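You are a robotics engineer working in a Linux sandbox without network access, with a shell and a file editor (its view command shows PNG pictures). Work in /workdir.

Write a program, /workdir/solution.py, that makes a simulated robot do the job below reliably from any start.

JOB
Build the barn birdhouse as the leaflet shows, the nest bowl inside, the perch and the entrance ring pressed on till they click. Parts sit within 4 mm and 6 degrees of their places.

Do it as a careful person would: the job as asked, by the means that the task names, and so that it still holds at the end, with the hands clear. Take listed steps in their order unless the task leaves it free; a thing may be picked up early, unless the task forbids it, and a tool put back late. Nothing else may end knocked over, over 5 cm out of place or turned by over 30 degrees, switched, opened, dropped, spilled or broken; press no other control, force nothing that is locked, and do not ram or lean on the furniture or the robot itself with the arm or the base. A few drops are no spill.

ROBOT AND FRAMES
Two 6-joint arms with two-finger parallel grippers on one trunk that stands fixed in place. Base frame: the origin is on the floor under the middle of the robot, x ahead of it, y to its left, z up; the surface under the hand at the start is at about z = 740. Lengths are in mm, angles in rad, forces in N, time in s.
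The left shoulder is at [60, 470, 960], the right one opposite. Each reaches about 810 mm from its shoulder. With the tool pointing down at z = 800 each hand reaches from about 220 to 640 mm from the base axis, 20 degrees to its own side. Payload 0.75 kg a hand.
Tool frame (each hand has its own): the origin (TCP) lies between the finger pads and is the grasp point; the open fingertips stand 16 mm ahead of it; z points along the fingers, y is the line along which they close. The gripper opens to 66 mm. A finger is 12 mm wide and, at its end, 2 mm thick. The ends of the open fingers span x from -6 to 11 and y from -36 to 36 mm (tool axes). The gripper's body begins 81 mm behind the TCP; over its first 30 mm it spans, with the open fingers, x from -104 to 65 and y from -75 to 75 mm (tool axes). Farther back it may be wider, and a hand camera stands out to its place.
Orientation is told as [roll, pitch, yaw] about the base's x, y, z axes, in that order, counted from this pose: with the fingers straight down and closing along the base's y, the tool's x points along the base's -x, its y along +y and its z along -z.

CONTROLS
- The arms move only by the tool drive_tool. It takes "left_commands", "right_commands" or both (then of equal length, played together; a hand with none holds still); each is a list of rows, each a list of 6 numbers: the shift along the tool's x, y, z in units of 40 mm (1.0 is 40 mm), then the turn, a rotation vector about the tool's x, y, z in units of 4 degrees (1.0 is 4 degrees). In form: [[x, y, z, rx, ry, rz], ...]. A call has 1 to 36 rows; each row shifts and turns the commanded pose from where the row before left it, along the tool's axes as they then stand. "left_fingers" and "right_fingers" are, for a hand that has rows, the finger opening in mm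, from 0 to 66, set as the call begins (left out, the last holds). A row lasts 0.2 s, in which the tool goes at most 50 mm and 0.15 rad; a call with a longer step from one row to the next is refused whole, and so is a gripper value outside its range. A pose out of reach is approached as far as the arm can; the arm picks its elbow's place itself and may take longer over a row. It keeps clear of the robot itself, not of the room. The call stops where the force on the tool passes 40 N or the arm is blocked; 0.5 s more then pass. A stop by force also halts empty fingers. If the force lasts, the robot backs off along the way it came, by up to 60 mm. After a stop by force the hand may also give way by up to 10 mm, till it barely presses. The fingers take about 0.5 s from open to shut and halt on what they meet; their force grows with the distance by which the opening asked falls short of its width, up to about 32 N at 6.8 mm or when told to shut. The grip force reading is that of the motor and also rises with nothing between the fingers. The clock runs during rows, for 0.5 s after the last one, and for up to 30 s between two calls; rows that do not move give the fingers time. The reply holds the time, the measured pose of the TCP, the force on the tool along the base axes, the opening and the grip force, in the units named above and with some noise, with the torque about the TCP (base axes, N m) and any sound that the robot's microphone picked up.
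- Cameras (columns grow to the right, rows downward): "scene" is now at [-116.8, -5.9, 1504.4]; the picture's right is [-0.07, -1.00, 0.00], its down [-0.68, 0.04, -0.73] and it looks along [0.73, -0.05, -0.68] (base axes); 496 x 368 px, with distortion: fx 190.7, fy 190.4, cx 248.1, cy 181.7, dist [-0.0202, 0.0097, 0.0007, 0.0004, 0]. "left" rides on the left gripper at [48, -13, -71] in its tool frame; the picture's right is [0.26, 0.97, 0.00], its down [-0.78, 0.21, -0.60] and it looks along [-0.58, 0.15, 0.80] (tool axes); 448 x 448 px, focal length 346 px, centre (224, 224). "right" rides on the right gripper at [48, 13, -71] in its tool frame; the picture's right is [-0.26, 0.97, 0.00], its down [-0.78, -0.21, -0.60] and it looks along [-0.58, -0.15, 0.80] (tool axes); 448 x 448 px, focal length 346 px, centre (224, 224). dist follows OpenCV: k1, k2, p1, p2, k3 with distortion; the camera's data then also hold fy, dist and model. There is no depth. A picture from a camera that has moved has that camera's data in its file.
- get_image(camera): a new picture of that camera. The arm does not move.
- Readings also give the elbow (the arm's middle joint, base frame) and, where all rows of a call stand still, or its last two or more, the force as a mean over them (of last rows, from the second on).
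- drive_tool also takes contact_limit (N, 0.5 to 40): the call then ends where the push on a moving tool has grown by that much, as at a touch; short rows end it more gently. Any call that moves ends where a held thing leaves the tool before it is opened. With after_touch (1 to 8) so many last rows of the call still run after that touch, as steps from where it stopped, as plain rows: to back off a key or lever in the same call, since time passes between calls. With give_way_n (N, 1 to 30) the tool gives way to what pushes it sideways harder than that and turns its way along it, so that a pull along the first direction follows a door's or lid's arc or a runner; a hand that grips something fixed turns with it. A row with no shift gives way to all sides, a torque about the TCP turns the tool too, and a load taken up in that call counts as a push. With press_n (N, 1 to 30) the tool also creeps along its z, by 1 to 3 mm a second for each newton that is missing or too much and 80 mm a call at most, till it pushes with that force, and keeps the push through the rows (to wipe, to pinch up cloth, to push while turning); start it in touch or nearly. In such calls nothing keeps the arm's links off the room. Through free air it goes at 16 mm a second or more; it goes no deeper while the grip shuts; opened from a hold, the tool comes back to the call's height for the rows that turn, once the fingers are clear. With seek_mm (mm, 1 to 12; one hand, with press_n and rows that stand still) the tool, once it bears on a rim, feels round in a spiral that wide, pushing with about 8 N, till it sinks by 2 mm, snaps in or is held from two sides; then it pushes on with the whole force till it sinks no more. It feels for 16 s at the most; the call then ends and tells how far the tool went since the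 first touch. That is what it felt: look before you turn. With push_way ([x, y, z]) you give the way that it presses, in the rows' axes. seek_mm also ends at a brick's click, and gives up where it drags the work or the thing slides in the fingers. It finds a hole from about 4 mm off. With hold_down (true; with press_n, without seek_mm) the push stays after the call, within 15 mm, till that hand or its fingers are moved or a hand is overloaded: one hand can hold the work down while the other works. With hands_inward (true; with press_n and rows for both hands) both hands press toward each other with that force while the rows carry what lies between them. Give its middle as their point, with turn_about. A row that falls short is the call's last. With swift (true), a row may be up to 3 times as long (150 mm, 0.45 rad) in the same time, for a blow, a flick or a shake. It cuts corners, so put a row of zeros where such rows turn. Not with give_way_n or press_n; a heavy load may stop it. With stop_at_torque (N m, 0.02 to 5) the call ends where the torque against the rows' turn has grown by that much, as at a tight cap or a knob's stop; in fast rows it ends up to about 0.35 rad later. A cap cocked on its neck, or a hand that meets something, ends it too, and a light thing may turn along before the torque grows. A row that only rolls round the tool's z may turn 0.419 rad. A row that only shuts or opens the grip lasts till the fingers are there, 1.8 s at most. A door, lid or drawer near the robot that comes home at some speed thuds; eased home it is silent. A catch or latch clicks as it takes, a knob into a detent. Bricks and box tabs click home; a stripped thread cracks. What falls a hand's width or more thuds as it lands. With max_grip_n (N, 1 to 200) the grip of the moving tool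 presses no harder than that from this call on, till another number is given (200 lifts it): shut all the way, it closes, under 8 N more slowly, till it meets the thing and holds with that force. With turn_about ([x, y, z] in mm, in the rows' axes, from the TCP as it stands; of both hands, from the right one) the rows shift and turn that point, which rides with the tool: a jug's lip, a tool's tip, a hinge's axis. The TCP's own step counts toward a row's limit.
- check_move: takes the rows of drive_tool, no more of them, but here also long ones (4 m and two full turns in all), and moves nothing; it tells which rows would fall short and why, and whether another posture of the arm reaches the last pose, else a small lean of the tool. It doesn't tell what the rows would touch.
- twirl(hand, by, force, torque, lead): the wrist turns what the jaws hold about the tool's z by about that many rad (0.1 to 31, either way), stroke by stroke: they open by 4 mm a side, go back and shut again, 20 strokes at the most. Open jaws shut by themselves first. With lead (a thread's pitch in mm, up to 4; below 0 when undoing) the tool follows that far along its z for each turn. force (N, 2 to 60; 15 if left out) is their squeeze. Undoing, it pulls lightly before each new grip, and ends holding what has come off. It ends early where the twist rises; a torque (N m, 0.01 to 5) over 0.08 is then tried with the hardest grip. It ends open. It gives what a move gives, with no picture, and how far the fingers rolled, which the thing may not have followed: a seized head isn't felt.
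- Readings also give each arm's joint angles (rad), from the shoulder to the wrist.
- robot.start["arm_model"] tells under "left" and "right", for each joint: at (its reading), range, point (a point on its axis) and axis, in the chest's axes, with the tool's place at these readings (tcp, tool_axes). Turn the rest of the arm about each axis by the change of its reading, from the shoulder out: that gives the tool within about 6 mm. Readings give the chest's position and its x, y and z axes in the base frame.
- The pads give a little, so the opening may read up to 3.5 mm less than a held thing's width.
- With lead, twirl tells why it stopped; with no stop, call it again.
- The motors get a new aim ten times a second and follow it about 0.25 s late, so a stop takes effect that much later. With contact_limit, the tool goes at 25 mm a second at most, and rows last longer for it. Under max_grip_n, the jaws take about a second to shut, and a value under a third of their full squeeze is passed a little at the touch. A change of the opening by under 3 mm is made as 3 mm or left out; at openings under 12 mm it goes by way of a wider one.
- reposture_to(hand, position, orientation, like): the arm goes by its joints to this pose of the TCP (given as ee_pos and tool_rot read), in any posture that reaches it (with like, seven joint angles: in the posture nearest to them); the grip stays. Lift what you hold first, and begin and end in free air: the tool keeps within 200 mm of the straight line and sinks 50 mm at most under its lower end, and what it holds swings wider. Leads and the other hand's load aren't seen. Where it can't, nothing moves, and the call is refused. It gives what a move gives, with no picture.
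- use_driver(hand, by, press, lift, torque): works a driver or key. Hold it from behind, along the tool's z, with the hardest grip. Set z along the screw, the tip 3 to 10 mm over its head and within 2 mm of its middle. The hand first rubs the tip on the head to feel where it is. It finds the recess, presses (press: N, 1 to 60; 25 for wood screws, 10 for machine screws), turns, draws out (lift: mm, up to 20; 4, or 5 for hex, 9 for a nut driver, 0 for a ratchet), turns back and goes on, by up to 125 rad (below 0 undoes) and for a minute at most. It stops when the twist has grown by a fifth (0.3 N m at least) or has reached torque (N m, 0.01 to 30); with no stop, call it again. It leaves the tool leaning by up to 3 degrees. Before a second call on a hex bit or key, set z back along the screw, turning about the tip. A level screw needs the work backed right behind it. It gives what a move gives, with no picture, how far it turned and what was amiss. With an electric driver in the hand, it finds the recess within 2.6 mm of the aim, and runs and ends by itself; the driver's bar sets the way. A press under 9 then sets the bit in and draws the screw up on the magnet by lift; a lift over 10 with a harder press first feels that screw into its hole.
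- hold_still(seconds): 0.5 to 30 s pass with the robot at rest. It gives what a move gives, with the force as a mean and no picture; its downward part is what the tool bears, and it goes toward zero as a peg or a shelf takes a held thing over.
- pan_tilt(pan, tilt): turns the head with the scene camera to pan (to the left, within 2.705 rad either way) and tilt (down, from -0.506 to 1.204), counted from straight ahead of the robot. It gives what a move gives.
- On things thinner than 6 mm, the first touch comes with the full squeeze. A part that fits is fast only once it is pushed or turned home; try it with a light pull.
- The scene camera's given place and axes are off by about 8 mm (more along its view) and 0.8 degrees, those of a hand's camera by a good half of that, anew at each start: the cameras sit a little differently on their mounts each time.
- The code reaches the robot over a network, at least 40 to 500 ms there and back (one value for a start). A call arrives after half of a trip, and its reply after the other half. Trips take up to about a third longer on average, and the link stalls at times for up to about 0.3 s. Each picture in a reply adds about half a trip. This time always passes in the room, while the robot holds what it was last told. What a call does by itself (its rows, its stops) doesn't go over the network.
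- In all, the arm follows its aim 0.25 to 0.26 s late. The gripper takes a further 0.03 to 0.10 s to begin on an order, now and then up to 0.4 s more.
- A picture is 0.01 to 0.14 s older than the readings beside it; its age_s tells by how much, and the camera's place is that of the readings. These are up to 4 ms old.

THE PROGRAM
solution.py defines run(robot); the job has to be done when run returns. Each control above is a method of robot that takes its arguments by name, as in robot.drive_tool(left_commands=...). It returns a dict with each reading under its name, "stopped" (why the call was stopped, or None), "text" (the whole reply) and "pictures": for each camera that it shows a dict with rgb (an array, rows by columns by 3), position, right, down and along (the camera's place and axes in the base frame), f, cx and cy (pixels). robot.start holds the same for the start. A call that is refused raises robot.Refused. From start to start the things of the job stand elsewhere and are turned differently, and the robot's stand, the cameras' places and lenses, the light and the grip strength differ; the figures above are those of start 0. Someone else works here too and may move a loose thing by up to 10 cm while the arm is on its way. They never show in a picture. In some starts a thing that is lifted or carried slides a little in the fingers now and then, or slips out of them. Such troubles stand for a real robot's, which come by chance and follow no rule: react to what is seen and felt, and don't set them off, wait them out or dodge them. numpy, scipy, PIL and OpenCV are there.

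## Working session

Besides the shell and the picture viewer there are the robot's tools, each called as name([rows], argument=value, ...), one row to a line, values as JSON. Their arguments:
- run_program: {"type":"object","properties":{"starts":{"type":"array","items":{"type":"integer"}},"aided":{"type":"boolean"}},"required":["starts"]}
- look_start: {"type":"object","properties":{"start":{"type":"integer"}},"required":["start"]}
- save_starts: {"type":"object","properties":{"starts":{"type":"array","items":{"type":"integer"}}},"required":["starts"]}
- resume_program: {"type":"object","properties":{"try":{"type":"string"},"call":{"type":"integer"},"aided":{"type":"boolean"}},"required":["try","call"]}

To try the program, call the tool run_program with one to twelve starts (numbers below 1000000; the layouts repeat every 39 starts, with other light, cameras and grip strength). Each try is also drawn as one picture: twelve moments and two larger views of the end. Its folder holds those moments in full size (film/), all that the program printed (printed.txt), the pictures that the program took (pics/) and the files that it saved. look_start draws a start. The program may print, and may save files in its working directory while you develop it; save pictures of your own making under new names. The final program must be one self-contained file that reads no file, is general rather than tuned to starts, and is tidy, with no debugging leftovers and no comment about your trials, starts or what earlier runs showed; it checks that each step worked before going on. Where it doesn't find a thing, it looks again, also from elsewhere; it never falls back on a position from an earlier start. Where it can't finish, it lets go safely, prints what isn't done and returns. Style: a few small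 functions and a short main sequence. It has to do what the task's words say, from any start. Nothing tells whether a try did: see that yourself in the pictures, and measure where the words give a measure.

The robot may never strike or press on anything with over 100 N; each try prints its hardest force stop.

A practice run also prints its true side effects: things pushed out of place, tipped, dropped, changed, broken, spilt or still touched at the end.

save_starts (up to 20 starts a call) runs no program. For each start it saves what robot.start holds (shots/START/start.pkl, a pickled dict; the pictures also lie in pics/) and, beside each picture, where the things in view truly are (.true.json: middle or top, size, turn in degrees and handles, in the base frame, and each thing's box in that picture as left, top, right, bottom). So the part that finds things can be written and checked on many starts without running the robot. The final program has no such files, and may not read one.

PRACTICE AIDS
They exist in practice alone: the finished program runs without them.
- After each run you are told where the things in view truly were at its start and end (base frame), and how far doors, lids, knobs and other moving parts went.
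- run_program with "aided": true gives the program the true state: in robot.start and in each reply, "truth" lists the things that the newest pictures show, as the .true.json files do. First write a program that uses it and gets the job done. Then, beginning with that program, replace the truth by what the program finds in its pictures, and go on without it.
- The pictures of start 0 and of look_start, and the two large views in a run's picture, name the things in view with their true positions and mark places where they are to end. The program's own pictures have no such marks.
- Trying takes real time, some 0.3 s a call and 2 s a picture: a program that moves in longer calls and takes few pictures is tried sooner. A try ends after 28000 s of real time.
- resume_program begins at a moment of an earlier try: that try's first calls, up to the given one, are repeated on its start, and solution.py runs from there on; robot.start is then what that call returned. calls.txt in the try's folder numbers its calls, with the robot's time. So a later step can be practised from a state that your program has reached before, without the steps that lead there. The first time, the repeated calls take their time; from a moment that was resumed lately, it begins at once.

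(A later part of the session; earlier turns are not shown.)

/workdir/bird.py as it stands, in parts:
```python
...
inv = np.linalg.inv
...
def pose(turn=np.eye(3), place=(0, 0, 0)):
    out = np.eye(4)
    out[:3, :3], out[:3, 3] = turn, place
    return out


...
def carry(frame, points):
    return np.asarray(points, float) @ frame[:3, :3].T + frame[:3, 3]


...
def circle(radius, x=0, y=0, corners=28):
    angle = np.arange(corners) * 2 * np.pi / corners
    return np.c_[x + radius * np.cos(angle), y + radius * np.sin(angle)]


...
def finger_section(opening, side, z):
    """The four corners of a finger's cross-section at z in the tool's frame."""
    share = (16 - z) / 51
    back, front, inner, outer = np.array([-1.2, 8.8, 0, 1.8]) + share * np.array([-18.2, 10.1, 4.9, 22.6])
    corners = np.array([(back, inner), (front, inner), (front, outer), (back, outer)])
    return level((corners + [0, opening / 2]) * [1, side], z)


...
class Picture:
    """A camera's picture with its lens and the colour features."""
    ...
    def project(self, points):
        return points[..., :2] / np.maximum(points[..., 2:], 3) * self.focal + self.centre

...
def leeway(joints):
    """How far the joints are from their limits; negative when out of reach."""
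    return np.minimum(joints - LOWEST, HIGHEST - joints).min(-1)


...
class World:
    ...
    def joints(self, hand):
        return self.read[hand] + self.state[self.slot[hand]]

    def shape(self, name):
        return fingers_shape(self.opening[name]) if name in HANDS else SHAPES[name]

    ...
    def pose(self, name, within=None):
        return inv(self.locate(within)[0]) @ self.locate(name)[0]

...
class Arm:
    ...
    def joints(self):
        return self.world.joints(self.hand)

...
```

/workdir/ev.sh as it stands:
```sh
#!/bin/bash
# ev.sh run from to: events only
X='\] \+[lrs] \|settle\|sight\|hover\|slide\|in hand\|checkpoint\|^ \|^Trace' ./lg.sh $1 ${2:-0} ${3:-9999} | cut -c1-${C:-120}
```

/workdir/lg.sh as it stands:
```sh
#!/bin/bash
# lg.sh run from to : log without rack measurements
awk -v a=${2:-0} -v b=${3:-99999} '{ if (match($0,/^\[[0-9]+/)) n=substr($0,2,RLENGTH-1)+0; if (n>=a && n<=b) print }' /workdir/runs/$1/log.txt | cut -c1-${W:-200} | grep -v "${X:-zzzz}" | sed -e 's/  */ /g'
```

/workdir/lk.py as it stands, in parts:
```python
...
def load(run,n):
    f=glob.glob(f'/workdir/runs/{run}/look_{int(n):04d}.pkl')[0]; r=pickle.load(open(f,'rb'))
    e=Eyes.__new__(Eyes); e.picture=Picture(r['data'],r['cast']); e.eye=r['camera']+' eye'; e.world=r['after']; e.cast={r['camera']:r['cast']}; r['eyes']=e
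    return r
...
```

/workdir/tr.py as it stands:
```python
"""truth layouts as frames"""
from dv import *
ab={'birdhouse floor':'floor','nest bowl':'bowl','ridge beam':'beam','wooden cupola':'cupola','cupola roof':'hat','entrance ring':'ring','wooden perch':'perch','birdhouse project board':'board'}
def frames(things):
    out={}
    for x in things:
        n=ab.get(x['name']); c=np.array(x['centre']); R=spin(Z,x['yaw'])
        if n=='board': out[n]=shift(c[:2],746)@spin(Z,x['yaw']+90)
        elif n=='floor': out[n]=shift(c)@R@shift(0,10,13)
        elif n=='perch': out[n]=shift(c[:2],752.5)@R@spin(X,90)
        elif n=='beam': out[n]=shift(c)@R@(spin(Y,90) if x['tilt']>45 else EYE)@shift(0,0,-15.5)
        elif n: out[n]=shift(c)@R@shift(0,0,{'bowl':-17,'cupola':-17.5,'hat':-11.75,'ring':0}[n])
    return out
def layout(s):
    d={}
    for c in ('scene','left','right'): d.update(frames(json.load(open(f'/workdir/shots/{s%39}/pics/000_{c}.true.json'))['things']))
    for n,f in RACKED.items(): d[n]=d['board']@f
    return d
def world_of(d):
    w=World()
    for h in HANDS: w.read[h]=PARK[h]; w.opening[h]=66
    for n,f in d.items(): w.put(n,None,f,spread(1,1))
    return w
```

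View /workdir/v/a.png

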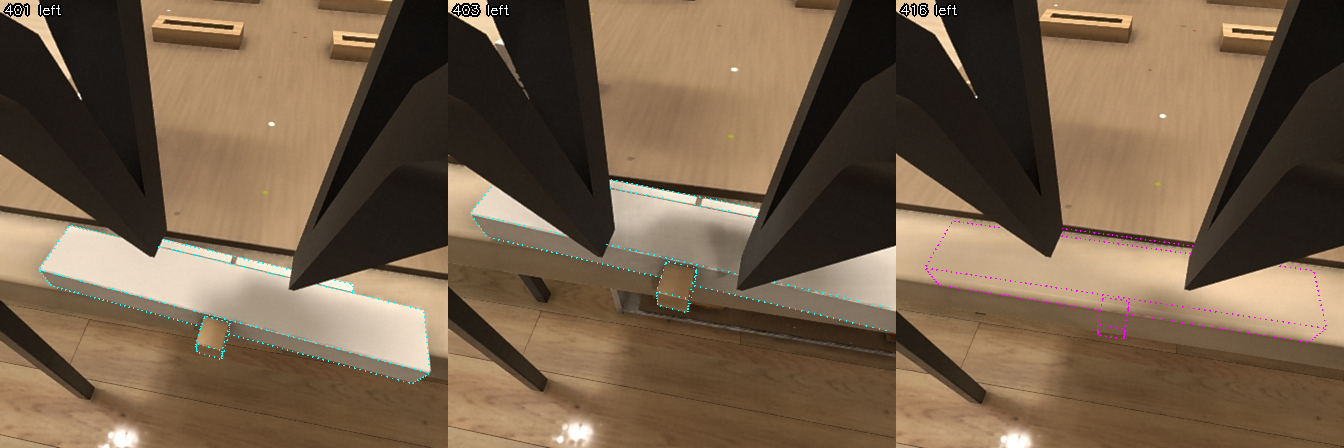

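```bash
cd /workdir && cat src/s4_kinematics.py; grep -n "def finger_section" -A16 src/s2_shapes.py; grep -n "^PAD\|def beam_shape" -A8 src/s2_shapes.py | head -30; cat > t25.py <<'E'
import sys,pickle,re
from bird import *
np.set_printoptions(precision=1,suppress=True,linewidth=150)
run,n,name,hand,a,b=sys.argv[1:]
w=pickle.load(open(f'runs/{run}/look_{int(n):04d}.pkl','rb'))['after']
print(w.pose(name).round(3), w.state[w.slot[hand]]*1000)
for l in open(f'runs/{run}/moves.txt'):
    k=int(l.split()[0])
    if int(a)<=k<=int(b) and hand in l:
        w.read[hand]=np.array(eval(l.split(' q ')[1])); T=w.pose(hand)
        tips=np.vstack([finger_section(37,s,16) for s in (-1,1)])
        P=carry(T,tips); Q=carry(inv(w.pose(name)),P)
        print(k,'tcp',T[:3,3],'tips world',P.min(0),P.max(0),'in part',Q.min(0),Q.max(0),'leeway',leeway(w.joints(hand)).round(3))
E
python t25.py 039_start248 403 beam left 402 412
```

```text
# ---------------------------------------------------------------- the arms' kinematics

HANDS = ("left", "right")
OTHER = dict(zip(HANDS, HANDS[::-1]))
SHOULDER = {"left": np.array([60, 470, 959.9]), "right": np.array([60, -470, 959.9])}
UPPER, FORE, HAND = 305.94, 300, 199.7
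DOWN = np.diag([-1., 1, -1])
PAD = np.array([3.8, 0, 10])
# Joints: heading, upper arm from the vertical, elbow bend, forearm roll, wrist bend, tool roll.
LOWEST = np.array([-2, -1.2, .47, -2.95, .25, -2.95])
HIGHEST = np.array([2, 1.37, 2.5, 2.95, 2.1, 2.95])
LEVERS = np.array([500, 500, 350, 150, 200, 60])
# Spheres (x, y, z, radius) round the gripper's rail, its camera housings and the wrist.
BODY = np.array([(x, y, -88, 22) for x in (-12, 10) for y in (-62, -37, -12, 12, 37, 62)] + [
    (x, y, z, 22) for x, z in ((-103, -112), (-78, -121), (-48, -121)) for y in (-14, 14)] + [
    (52, -14, -78, 19), (52, 14, -78, 19), (30, 0, -90, 20), (-6, 0, -118, 36), (0, 0, -160, 37), (0, 0, -200, 38)], float)


def swivel(axis, angles):
    cross = np.cross(np.eye(3), axis)
    angles = np.asarray(angles)[..., None, None]
    return np.eye(3) + np.sin(angles) * cross + (1 - np.cos(angles)) * (cross @ cross)


def chain(hand, joints):
    """Orientations of the six links, and the places of elbow and wrist."""
    links = list(itertools.accumulate(
        [swivel(axis, joints[..., k]) for k, axis in enumerate((Z, Y, Y, Z, Y, Z))], np.matmul))
    elbow = SHOULDER[hand] + links[1][..., 2] * UPPER
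    return links, elbow, elbow + links[2][..., 2] * FORE


def forward(hand, joints):
    links, _, wrist = chain(hand, joints)
    tool = np.zeros(joints.shape[:-1] + (4, 4)) + EYE
    tool[..., :3, :3], tool[..., :3, 3] = links[5], wrist + links[5][..., 2] * HAND
    return tool


def backward(hand, tool):
    tool = np.asarray(tool)
    x, y, z = np.moveaxis(tool[..., :3, 3] - tool[..., :3, 2] * HAND - SHOULDER[hand], -1, 0)
    bend = np.arccos(np.clip((x * x + y * y + z * z - UPPER ** 2 - FORE ** 2) / (2 * UPPER * FORE), -1, 1))
    heading = np.arctan2(y, x)
    lift = np.arctan2(np.hypot(x, y), z) - np.arctan2(FORE * np.sin(bend), UPPER + FORE * np.cos(bend))
    rest = swivel(Y, -lift - bend) @ swivel(Z, -heading) @ tool[..., :3, :3]
    return np.stack([heading, lift, bend, np.arctan2(rest[..., 1, 2], rest[..., 0, 2]),
                     np.arccos(np.clip(rest[..., 2, 2], -1, 1)),
                     np.arctan2(rest[..., 2, 1], -rest[..., 2, 0])], -1)


def screws(hand, joints):
    """Motion of the tool (at the base frame's origin) for a small turn of each joint."""
    links, elbow, wrist = chain(hand, joints)
    axes = np.array([link[:, k] for link, k in zip(links, (2, 1, 1, 2, 1, 2))])
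    return np.c_[np.cross([SHOULDER[hand]] * 2 + [elbow] + [wrist] * 3, axes), axes].T


def leeway(joints):
    """How far the joints are from their limits; negative when out of reach."""
    return np.minimum(joints - LOWEST, HIGHEST - joints).min(-1)


def spheres(hand, joints, opening):
    """Centres and radii of spheres that cover an arm, for rows of joint angles."""
    cuts = np.array([finger_section(opening, side, z) for z in (16, 8, 0, -10, -22, -36, -52, -70) for side in (-1, 1)])
    fingers = np.vstack([*cuts, *(cuts[6:, ::2] + cuts[6:, 1::2]) / 2])
    links, elbow, wrist = chain(hand, joints)
    local = np.vstack([fingers, BODY[:, :3]]) + [0, 0, HAND]
    arm = [wrist + (elbow - wrist) * share for share in (.17, .35, .55, .77, 1)]
    centres = np.concatenate([wrist[:, None] + local @ links[5].transpose(0, 2, 1), np.stack(arm, 1)], 1)
    return centres, np.r_[np.where(fingers[:, 2] > 12, -2.5, 0), BODY[:, 3], 36, 38, 38, 38, 45]
181:def finger_section(opening, side, z):
182-    """The four corners of a finger's cross-section at z in the tool's frame."""
183-    share = (16 - z) / 51
184-    back, front, inner, outer = np.array([-1.2, 8.8, 0, 1.8]) + share * np.array([-18.2, 10.1, 4.9, 22.6])
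185-    corners = np.array([(back, inner), (front, inner), (front, outer), (back, outer)])
186-    return level((corners + [0, opening / 2]) * [1, side], z)
187-
188-
189-def fingers_shape(opening):
190-    shape = Shape()
191-    for side in (-1, 1):
192-        tip, middle, root = [finger_section(opening, side, z) for z in (16, -30, -62)]
193-        shape.skirt(tip, middle, "black").face(tip[:, :2], 16, "black")
194-        shape.faces += Shape().skirt(middle, root, "black").faces
195-    return shape
196-
197-
131:def beam_shape():
132-    shape = Shape([(-7, -76, 0), (7, 76, 24)], [(-7, -49, -4), (7, 49, 0)], [(-5, -5, 24), (5, 5, 35)])
133-    shape.prism(rect(14, 152), 0, 24, "white").pit(rect(14, 98), 0, -4, "white")
134-    return shape.prism(rect(10, 10), 24.03, 35, "wood")
135-
136-
137-def cupola_shape():
138-    socket = rect(10.8, 10.8)
139-    shape = Shape([(-14, -14, 0), (14, 14, 28)], [(-5, -5, 28), (5, 5, 35)])
[[ -0.   -0.1  -1.  303.5]
 [ -0.   -1.    0.1 291.7]
 [ -1.    0.    0.  744.2]
 [  0.    0.    0.    1. ]] [-10.3   7.9   5.5  56.   36.3  21.1]
402 tcp [276.3 295.7 779. ] tips world [266.1 275.3 762.9] [279.2 316.6 763. ] in part [-18.8 -22.   26.2] [-18.6  18.6  36.2] leeway 0.269
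404 tcp [272.  294.1 762.5] tips world [262.  273.7 746.4] [274.6 314.9 746.6] in part [ -2.3 -20.2  30.1] [-2.2 20.5 40.6] leeway 0.204
405 tcp [268.  295.9 754. ] tips world [257.9 275.7 737.9] [270.1 316.8 738.3] in part [  5.9 -21.9  34.3] [ 6.4 18.9 45.2] leeway 0.194
406 tcp [268.6 295.  755.6] tips world [258.1 274.9 739.3] [270.5 316.  740.2] in part [  4.  -21.1  34. ] [ 5.  19.7 44.7] leeway 0.228
407 tcp [268.2 295.6 754.5] tips world [257.6 275.5 738.2] [270.1 316.6 739.1] in part [  5.1 -21.7  34.6] [ 6.1 19.1 45.2] leeway 0.224
408 tcp [268.4 295.4 754.5] tips world [257.7 275.4 738.1] [270.4 316.6 739.2] in part [  5.  -21.6  34.5] [ 6.2 19.1 44.9] leeway 0.23
409 tcp [268.3 295.4 754.6] tips world [257.5 275.4 738.2] [270.2 316.6 739.4] in part [  4.7 -21.6  34.6] [ 6.1 19.1 45.1] leeway 0.24
410 tcp [268.3 295.6 754.3] tips world [258.  275.3 738.1] [270.5 316.5 738.6] in part [  5.6 -21.5  34.1] [ 6.2 19.2 44.8] leeway 0.2
411 tcp [268.8 294.7 755.6] tips world [258.2 274.6 739.3] [271.  315.8 740. ] in part [  4.1 -20.8  33.9] [ 5.  19.9 44.2] leeway 0.219
412 tcp [269.5 296.  755.2] tips world [258.5 276.  738.8] [272.3 317.3 739.7] in part [  4.4 -22.4  33. ] [ 5.5 18.4 43.8] leeway 0.217
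```

```bash
cd /workdir && ls runs/039_start248/film | head -20; grep -n "settle\|gripped beam" runs/039_start255/log.txt | sed -n 1,8p | cut -c1-100; awk '$1>=50 && $1<=57' runs/039_start255/moves.txt | cut -c1-150; for r in 032_start131 037_start209 030_start92; do n=$(grep -m1 "gripped beam" runs/$r/log.txt | sed 's/\[\([0-9]*\).*/\1/'); echo $r; awk -v n=$n '$1>=n-5 && $1<=n' runs/$r/moves.txt | cut -c1-150; done
```

```text
00_0s.png
01_48s.png
02_93s.png
03_153s.png
04_226s.png
05_322s.png
06_504s.png
07_695s.png
08_913s.png
09_1083s.png
10_1270s.png
11_1472s.png
105:[55 186s]       settle 1 [-0.13 -0.37  0.07 -0.01  0.2  -0.21] -1.0
106:[56 187s] gripped beam 8.8 [ 0.01  0.26 -0.11 -0.02 -0.09  0.21]
110:[62 200s]       settle 1 [-0.9   0.19  0.36 -0.05  0.45  0.17] -2.6
116:[72 217s]       settle 1 [ 0.92  0.48  0.22 -0.14 -0.09  0.23] -0.4
117:[73 218s]       settle 1 [ 0.71  0.42  0.16  0.17 -0.15  0.31] -0.0
118:[74 220s] gripped beam 8.8 [ 0.45 -1.06  0.23  0.19  0.26 -0.07]
122:[81 235s]       settle 1 [ 0.12 -0.38  0.03 -0.09 -0.14 -0.04] 0.4
128:[93 263s]       settle 1 [ 1.8   1.82  0.06 -0.21 -0.16 -0.16] 6.1
50 180.3 drive_tool left 21 [274.7 137.1 805.1] F [ 1. -1.  2.] w 37.1 q [-1.088, 0.59, 1.77, 0.269, 0.734, -1.343]
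52 182.2 drive_tool left 5 [277.4 136.8 781. ] F [-0. -2.  2.] w 37.1 q [-1.084, 0.651, 1.774, 0.298, 0.668, -1.367]
54 184.0 drive_tool left 5 [281.6 138.8 759.7] F [-3.  3.  4.] w 37.1 q [-1.072, 0.707, 1.775, 0.322, 0.612, -1.388]
55 185.6 drive_tool left 5 [281.1 139.6 759.5] F [ 2. -4.  0.] w 37.1 q [-1.071, 0.707, 1.775, 0.316, 0.616, -1.382]
56 187.0 drive_tool left 4 [281.  139.5 759.5] F [-2.  2. -0.] w 8.8 q [-1.071, 0.707, 1.774, 0.312, 0.616, -1.378]
57 189.2 drive_tool left 8 [280.  140.7 787.6] F [-1.  1. -6.] w 8.8 q [-1.071, 0.634, 1.772, 0.281, 0.694, -1.339]
032_start131
393 891.2 drive_tool left 6 [283.3 284.6 782.2] F [ 1. -1.  3.] w 37.4 q [-0.67, 0.417, 2.19, -0.073, 0.468, -0.625]
395 893.1 drive_tool left 5 [282.2 286.2 761.1] F [0. 1. 7.] w 37.4 q [-0.674, 0.491, 2.195, -0.065, 0.397, -0.636]
396 894.8 drive_tool left 5 [282.6 284.3 761.3] F [ 2. -2.  4.] w 37.0 q [-0.677, 0.49, 2.197, -0.072, 0.385, -0.628]
397 896.4 drive_tool left 5 [282.2 285.9 760.3] F [ 4. -4. -2.] w 37.4 q [-0.674, 0.491, 2.202, -0.072, 0.378, -0.625]
398 897.8 drive_tool left 4 [282.6 286.2 760.3] F [-1. -0. -1.] w 0.0 q [-0.675, 0.49, 2.203, -0.061, 0.376, -0.636]
037_start209
435 934.2 drive_tool left 6 [282.8 286.  783. ] F [ 1. -1.  4.] w 37.2 q [-0.67, 0.412, 2.194, -0.065, 0.469, -0.63]
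437 936.1 drive_tool left 5 [281.3 285.8 760.9] F [0. 0. 7.] w 37.2 q [-0.679, 0.491, 2.195, -0.055, 0.397, -0.647]
438 938.0 drive_tool left 5 [281.  285.7 760.2] F [ 4. -3. -1.] w 37.2 q [-0.679, 0.491, 2.202, -0.062, 0.382, -0.637]
439 939.4 drive_tool left 4 [280.9 285.6 760.2] F [ 0. -1.  1.] w 8.8 q [-0.68, 0.491, 2.202, -0.062, 0.382, -0.639]
030_start92
```

View /workdir/runs/039_start248/film.png

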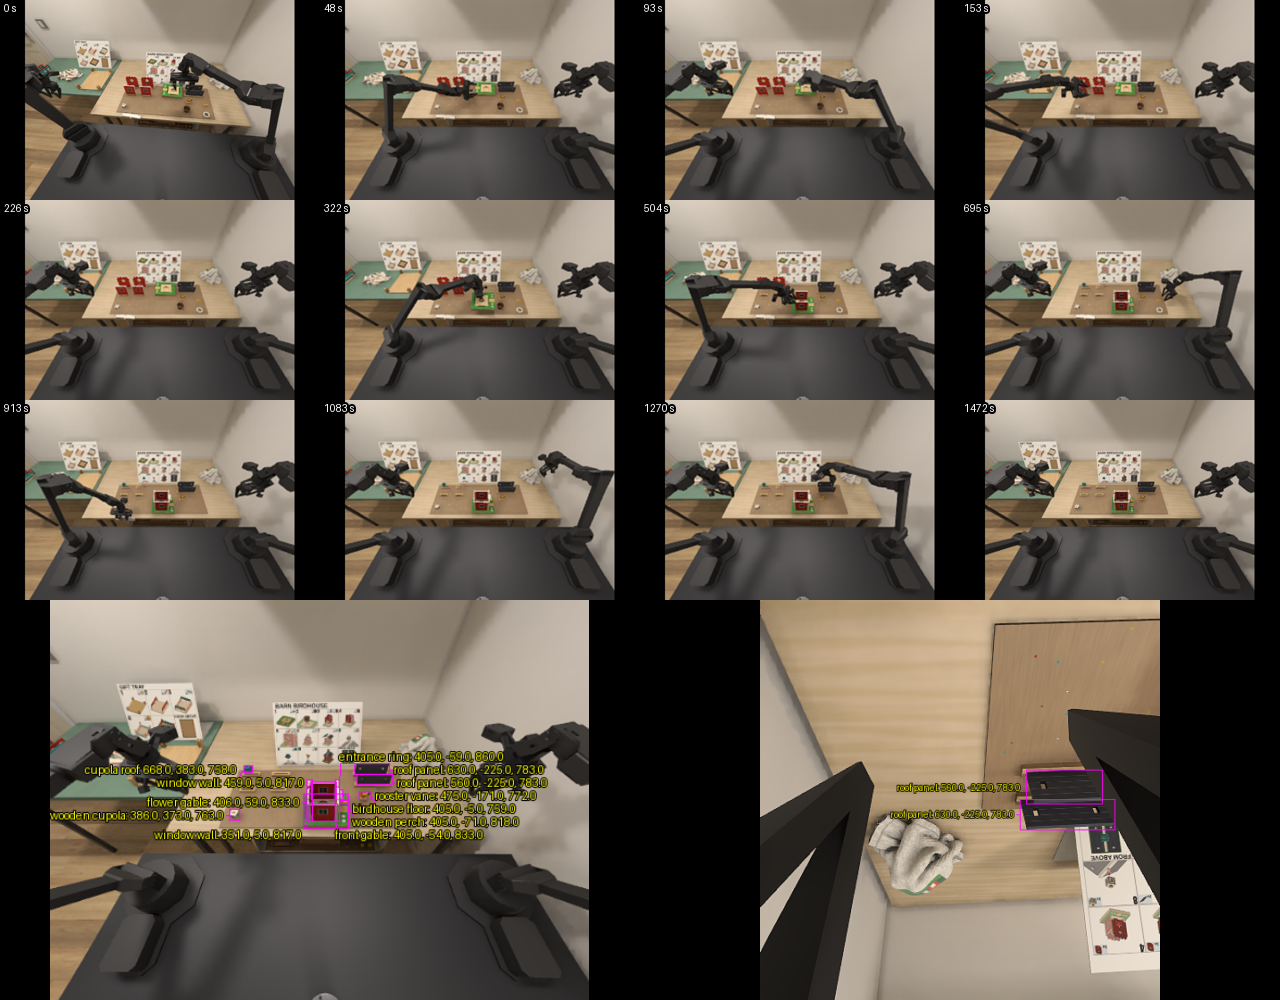

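```bash
cd /workdir && cat > t26.py <<'E'
import sys,pickle,cv2
from bird import *
ims=[]
for f in ('07_695s','08_913s'):
    im=cv2.imread(f'runs/039_start248/film/{f}.png'); print(im.shape)
    ims.append(cv2.resize(im[180:250,150:220],(630,630),interpolation=cv2.INTER_CUBIC))
r=pickle.load(open('runs/039_start248/look_0403.pkl','rb')); w=r['after']; P=Picture(r['data'],r['cast'])
im=cv2.resize(r['data']['rgb'][...,::-1][130:340,120:330].copy(),(630,630),interpolation=cv2.INTER_CUBIC)
for s in (-1,1):
    for z in (16,8,0,-10,-20):
        for p in P.project(carry(w.pose('left','left eye'),finger_section(w.opening['left'],s,z))):
            cv2.circle(im,tuple(((p-[120,130]+.5)*3).astype(int).tolist()),2,(0,255,0),-1)
cv2.imwrite('v/a.png',np.hstack(ims+[im]))
E
python t26.py; grep -h "gripped\|in hand" runs/039_start248/log.txt | cut -c1-100 | head -12
```

```text
(400, 640, 3)
(400, 640, 3)
[74 248s] gripped floor 27.0 [ 3.07  0.58 -0.93  0.17  0.1   0.33]
[77 254s] in hand floor 27.0 [-2.43 -2.49  2.19  0.16 -0.16 -0.38]
[100 301s] gripped floor 27.0 [0.59 0.34 0.61 0.24 0.05 0.01]
[103 306s] in hand floor 27.0 [-0.61  3.11 -0.46 -0.33 -0.29 -0.24]
[121 354s] gripped bowl 50.1 [-0.18 -0.6   0.01  0.2   0.08 -0.  ]
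[123 356s] in hand bowl 50.1 [ 0.1   0.38  0.16 -0.05 -0.12 -0.15]
[149 407s] gripped far wall 6.9 [-0.67  0.78  0.64  0.19  0.12 -0.32]
[151 409s] in hand far wall 6.9 [ 0.51  0.62 -0.71  0.63  0.58  0.19]
[183 461s] gripped near wall 6.9 [-0.54 -0.23 -0.24 -0.04 -0.26 -0.05]
[185 463s] in hand near wall 6.9 [-0.97  0.86  0.99  0.53 -0.44  0.22]
[218 519s] gripped flower gable 7.2 [ 1.09  0.24  0.02 -0.12 -0.03  0.26]
[220 522s] in hand flower gable 7.2 [-1.3   0.64 -0.5   0.55 -1.23  0.01]
```

View /workdir/v/a.png

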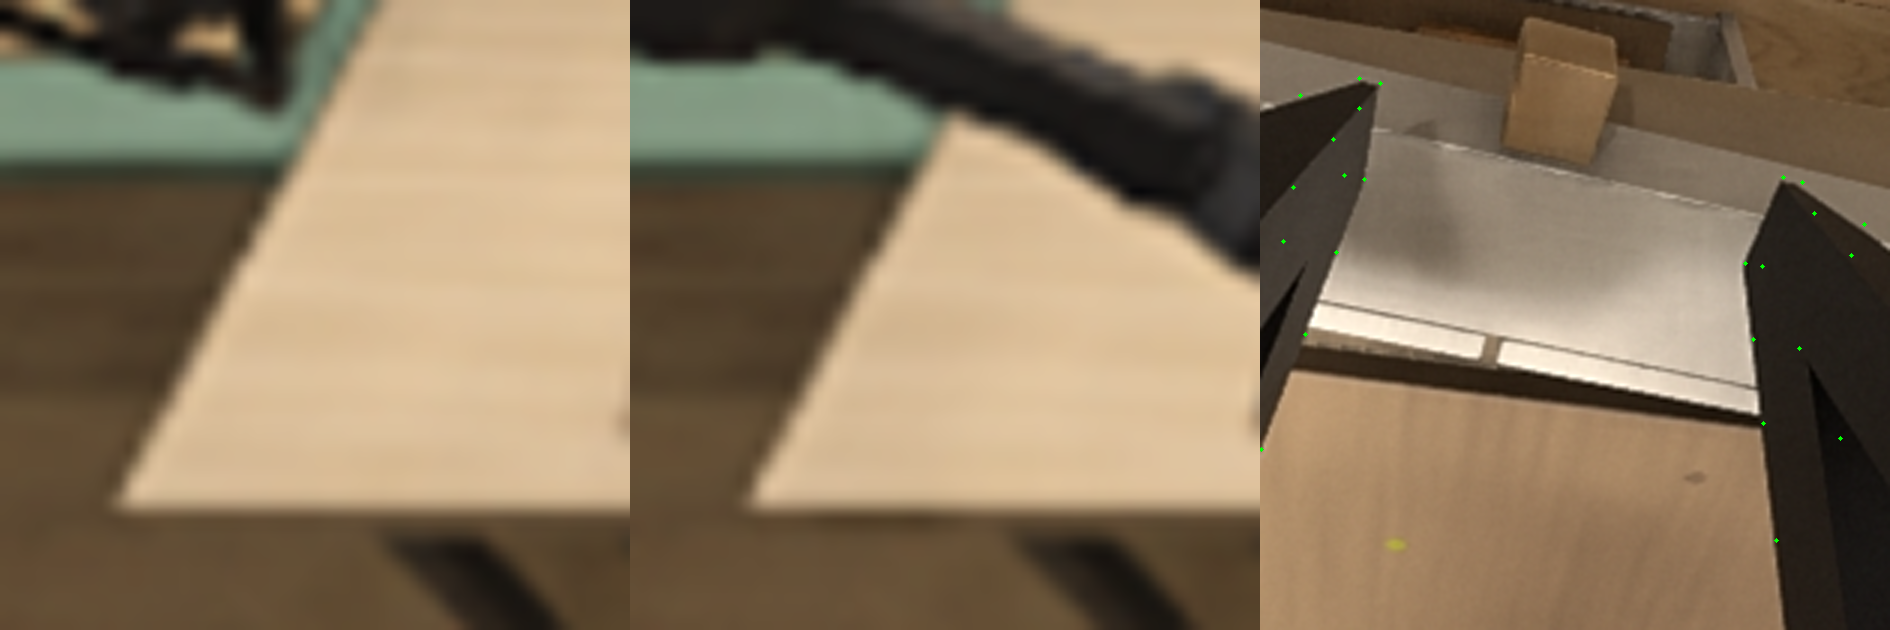

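```bash
cd /workdir && sed -i 's/im\[180:250,150:220\]/im[195:275,210:290]/' t26.py && python t26.py; python t25.py 032_start131 394 beam left 395 398 | tail -4;  python t25.py 037_start209 436 beam left 437 439 | tail -3; ./ev.sh 032_start131 398 412
```

```text
(400, 640, 3)
(400, 640, 3)
395 tcp [274.9 294.3 757.4] tips world [264.7 273.8 741.1] [277.7 315.  741.6] in part [  2.5 -21.   28.1] [ 2.5 19.7 38.3] leeway 0.182
396 tcp [275.3 292.2 757.4] tips world [265.1 271.6 741. ] [278.3 312.8 741.8] in part [  2.3 -18.8  27.5] [ 2.7 21.9 37.5] leeway 0.17
397 tcp [274.9 293.6 756.5] tips world [264.8 272.9 740. ] [277.9 314.2 740.9] in part [  3.2 -20.1  27.9] [ 3.6 20.5 38. ] leeway 0.163
398 tcp [275.4 294.  756.7] tips world [265.3 273.4 740.2] [278.5 314.6 741. ] in part [  3.1 -20.6  27.4] [ 3.4 20.  37.5] leeway 0.161
437 tcp [273.9 294.2 757.6] tips world [263.8 273.8 741.4] [276.7 315.  741.7] in part [  2.6 -20.4  28.4] [ 2.7 20.3 38.7] leeway 0.183
438 tcp [273.3 293.9 756.7] tips world [263.2 273.4 740.4] [276.2 314.6 741. ] in part [  3.4 -20.   29. ] [ 3.7 20.6 39.1] leeway 0.168
439 tcp [273.1 293.7 756.7] tips world [263.  273.2 740.4] [276.  314.4 741. ] in part [  3.4 -19.8  29.1] [ 3.7 20.9 39.3] leeway 0.168
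[398 898s] gripped beam 0.0 [-0.37 0.47 -0.19 0.33 -0.69 -0.11]
[400 901s] TROUBLE the fingers missed the beam
[400 901s] plan beam left -0.0 z [ 0. 0. -1.]
[400 901s] relay beam left 11.841310076144929 [372.3 259.63 750.05]
[402 915s] TROUBLE the beam is not where it was
[404 919s] spot score beam 0.97
[404 919s] plan beam left -0.3 z [-0. -0.17 -0.98]
[404 919s] relay beam left 11.75101611261434 [372.28 259.63 750.03]
[411 945s] gripped beam 8.9 [-0.67 0.43 -0.73 0.36 -0.92 -0.02]
```

View /workdir/v/a.png

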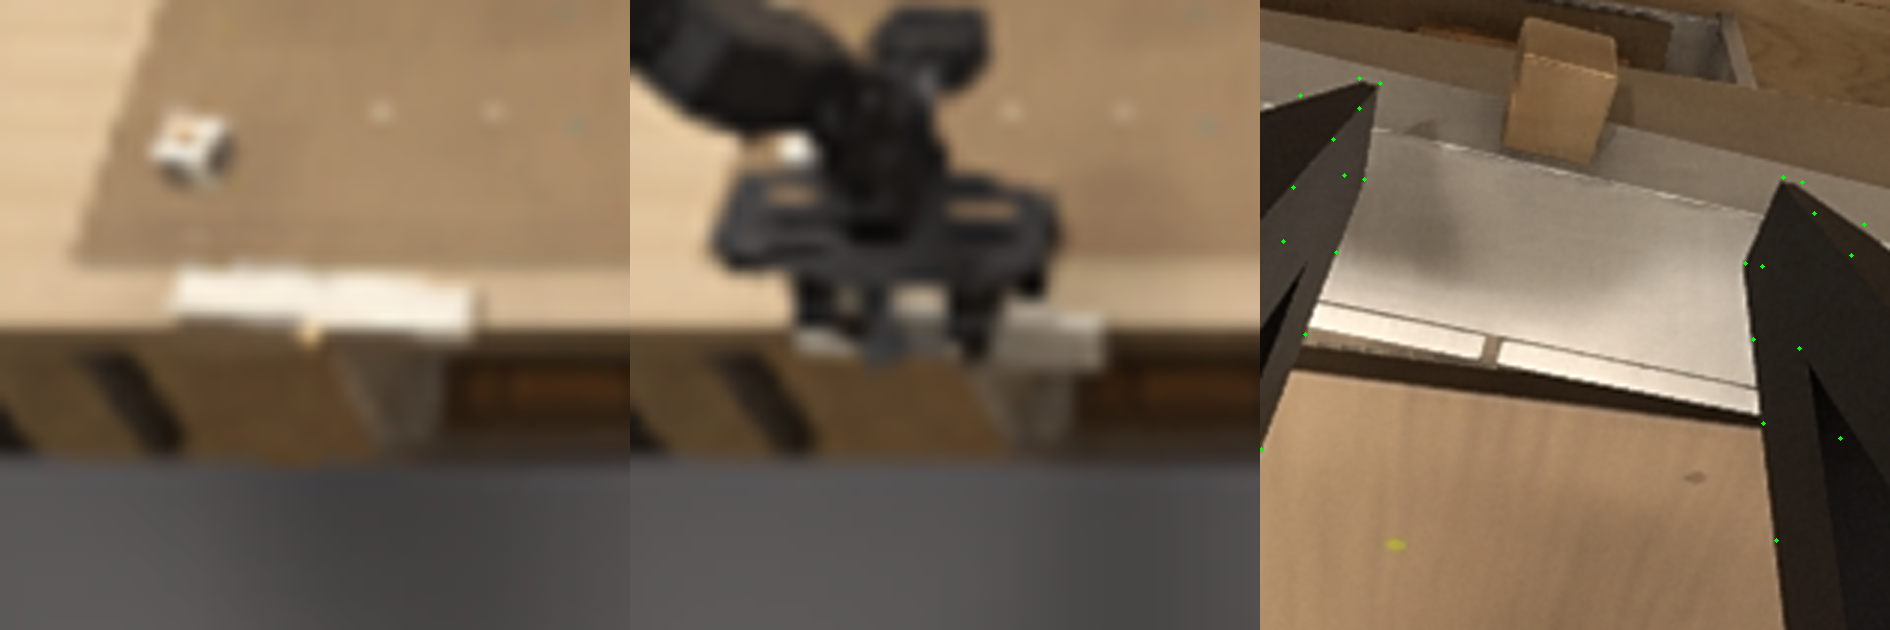

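```bash
cd /workdir && cat > t27.py <<'E'
import pickle,json,glob,cv2
from bird import *
ims=[]
for s in (0,1,4,14,18,32):
    st=pickle.load(open(f'shots/{s}/start.pkl','rb')); d=st['pictures']['scene']; P=Picture(d,0)
    tr=json.load(open(glob.glob(f'shots/{s}/pics/*scene.true.json')[0]))
    T=tr if isinstance(tr,list) else tr.get('things',tr)
    b=[t for t in T if 'board' in t['name']][0]; c=np.array(b.get('middle',b.get('top'))); print(s,c,b.get('turn'))
    im=cv2.resize(d['rgb'][...,::-1].copy(),None,fx=1.3,fy=1.3,interpolation=cv2.INTER_CUBIC)
    for y,col in ((-700,(0,0,255)),(-750,(255,0,0))):
        for x in range(-200,600,40):
            p=P.project(carry(inv(P.told),np.array([c[0]+x,c[1]+y,740.]))); cv2.circle(im,tuple((p*1.3).astype(int).tolist()),1,col,-1)
    ims.append(im)
cv2.imwrite('v/a.png',np.vstack([np.hstack(ims[:3]),np.hstack(ims[3:])]))
E
python t27.py; cat src/s1_geometry.py | sed -n 1,87p | grep -v "^$" | head -70
```

```text
0 None None
"""Builds the barn birdhouse with two arms and their hand cameras."""
import contextlib
import copy
import functools
import heapq
import itertools
import re
import cv2
import numpy as np
from scipy.spatial.distance import cdist
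from scipy.spatial.transform import Rotation
# ---------------------------------------------------------------- geometry
EYE = np.eye(4)
X, Y, Z = np.eye(3)
norm = np.linalg.norm
inv = np.linalg.inv
class Trouble(Exception):
    """A step did not work out."""
class Lost(Trouble):
    """A part is not where it was thought to be."""
    def __init__(self, name):
        super().__init__(f"the {name} is not where it was")
        self.name = name
def pose(turn=np.eye(3), place=(0, 0, 0)):
    out = np.eye(4)
    out[:3, :3], out[:3, 3] = turn, place
    return out
def shift(*place):
    return pose(place=np.hstack(place))
def spin(axis, degrees):
    return pose(Rotation.from_rotvec(np.radians(degrees) * unit(axis)).as_matrix())
def unit(vector):
    return np.asarray(vector, float) / (norm(vector, axis=-1, keepdims=True) + 1e-12)
def carry(frame, points):
    return np.asarray(points, float) @ frame[:3, :3].T + frame[:3, 3]
def to_pose(twist):
    return pose(cv2.Rodrigues(np.array(twist[3:], float))[0], twist[:3])
def to_twist(frame):
    return np.r_[frame[:3, 3], Rotation.from_matrix(frame[:3, :3]).as_rotvec()]
def about(point, motion):
    return shift(point) @ motion @ shift(-np.asarray(point, float))
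def adjoint(frame):
    """Maps a small motion given in the frame to the same motion in its parent."""
    turn = frame[:3, :3]
    return np.block([[turn, np.cross(frame[:3, 3], turn.T).T], [np.zeros((3, 3)), turn]])
def gap(first, second):
    """Distance (mm) and angle (degrees) between two poses."""
    twist = to_twist(inv(first) @ second)
    return norm(twist[:3]), np.degrees(norm(twist[3:]))
def between(first, second, share):
    return first @ to_pose(to_twist(inv(first) @ second) * share)
def spread(mm, degrees):
    """Covariance of a pose from its standard deviations."""
    return np.diag(np.r_[np.ones(3) * mm, np.ones(3) * np.radians(degrees)] ** 2)Traceback (most recent call last):
  File "/workdir/t27.py", line 12, in <module>
    p=P.project(carry(inv(P.told),np.array([c[0]+x,c[1]+y,740.]))); cv2.circle(im,tuple((p*1.3).astype(int).tolist()),1,col,-1)
                                            ~^^^
IndexError: too many indices for array: array is 0-dimensional, but 1 were indexed
```

View /workdir/v/a.png

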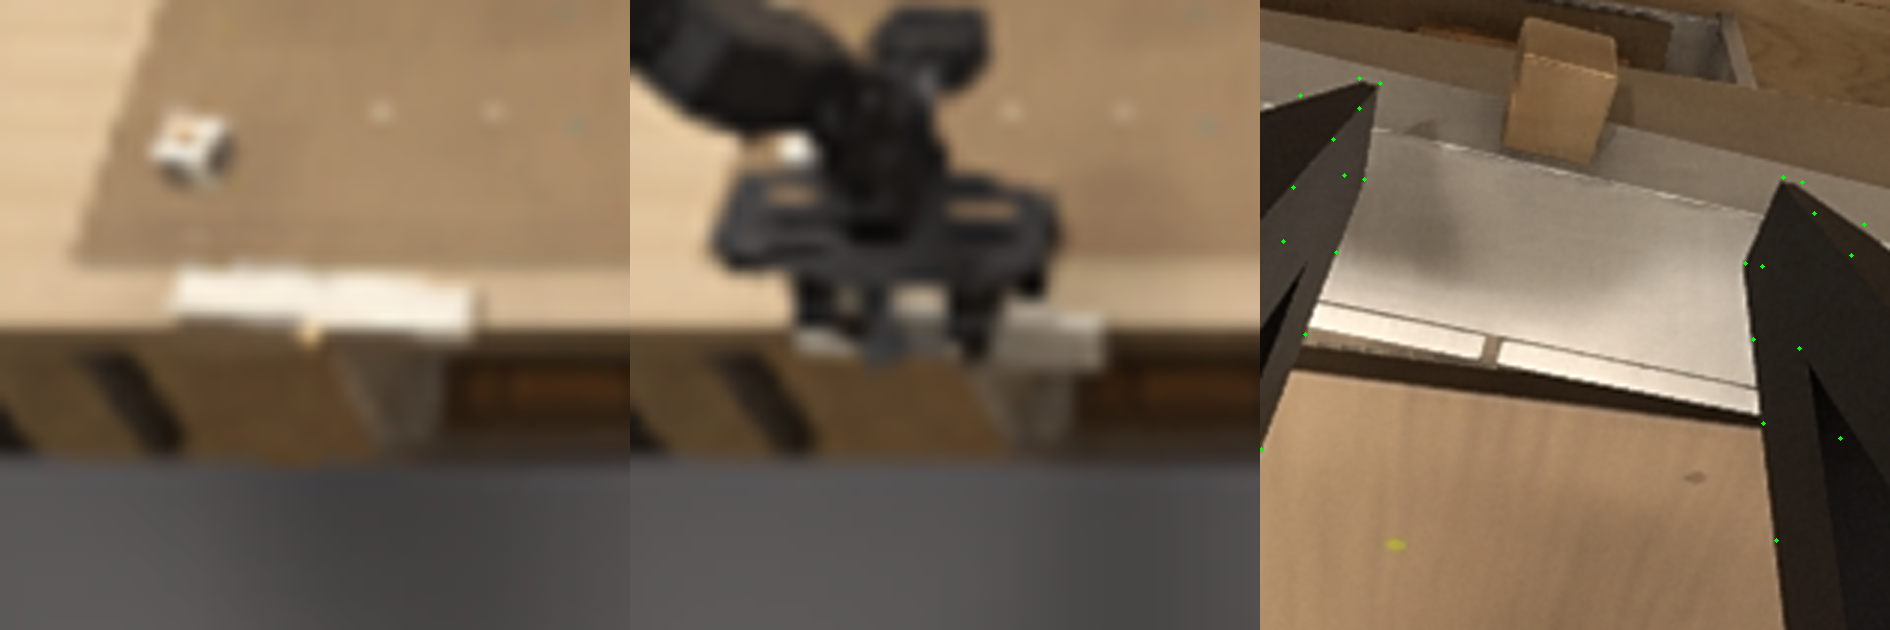

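```bash
cd /workdir && cat > t27.py <<'E'
import pickle,json,glob,cv2
from bird import *
ims=[]
for run,n in (('039_start248',555),('039_start248',559),('039_start235',None),('039_start234',None),('039_start258',None),('039_start255',None)):
    fs=sorted(glob.glob(f'runs/{run}/look_*.pkl'))
    r=pickle.load(open(fs[0] if n is None else f'runs/{run}/look_{n:04d}.pkl','rb')); d=r['data']; P=Picture(d,0); w=r['after']
    im=cv2.resize(d['rgb'][...,::-1].copy(),None,fx=1.3,fy=1.3,interpolation=cv2.INTER_CUBIC)
    for y,col in ((-650,(0,255,0)),(-700,(0,0,255)),(-750,(255,0,0))):
        for x in range(-200,600,40):
            q=carry(w.pose('board',r['camera']+' eye'),np.array([x,y,-6.]))
            if q[2]>20: cv2.circle(im,tuple((P.project(q)*1.3).astype(int).tolist()),2,col,-1)
    o=np.zeros((585,645,3),np.uint8); o[:im.shape[0],:im.shape[1]]=im; ims.append(o)
cv2.imwrite('v/a.png',np.vstack([np.hstack(ims[:3]),np.hstack(ims[3:])[:480]]))
E
python t27.py; cat plan39.py
```

```text
from tr import *
def desc(m):
    G=m.grasp; return f"{m.ease:.0f}{m.hand[0]}"
def st(F): return f"({F[0,3]:.0f},{F[1,3]:.0f},{np.degrees(np.arctan2(F[1,0],F[0,0])):.0f})"
for s in map(int,sys.argv[1:]):
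  t0=time.time(); d=layout(s); w=world_of(d); b=d['board']; site=shift(b[0,3]-98,12,772); o=[]
  try:
    for n in SMALL:
        if n not in d: continue
        fut=foreseen(w,n,site); near=distances(carry(d[n],HULLS[n]),(inv(np.array([site@shift(0,-10,0)])),np.array([[80,90,100.]]))).min()
        if near<12 or near<60 and mounting(fut,n,site).ease<2:
            m,F=relay(w,n,site); w.put(n,None,F,0); o.append(f"[{n} {near:.0f} {desc(m)} {st(F)}]")
    for n in PARTS:
        if n not in d: w.put(n,None,site@PARTS[n].place,0); continue
        for k in range(4):
            m=mounting(w,n,site)
            if m.ease>1: break
            if n in RACKED: break
            m,F=relay(w,n,site); w.put(n,None,F,0); o.append(f"[{n} {desc(m)} {st(F)}]")
        if m.ease<5: o.append(f"{n[:5]} {desc(m)}"+('!!!' if m.ease<=1 else ''))
        w.put(n,None,site@PARTS[n].place,0)
  except Trouble as e: o.append('!!!'+str(e))
  print(s,' '.join(o),f'{time.time()-t0:.0f}s',flush=True)
```

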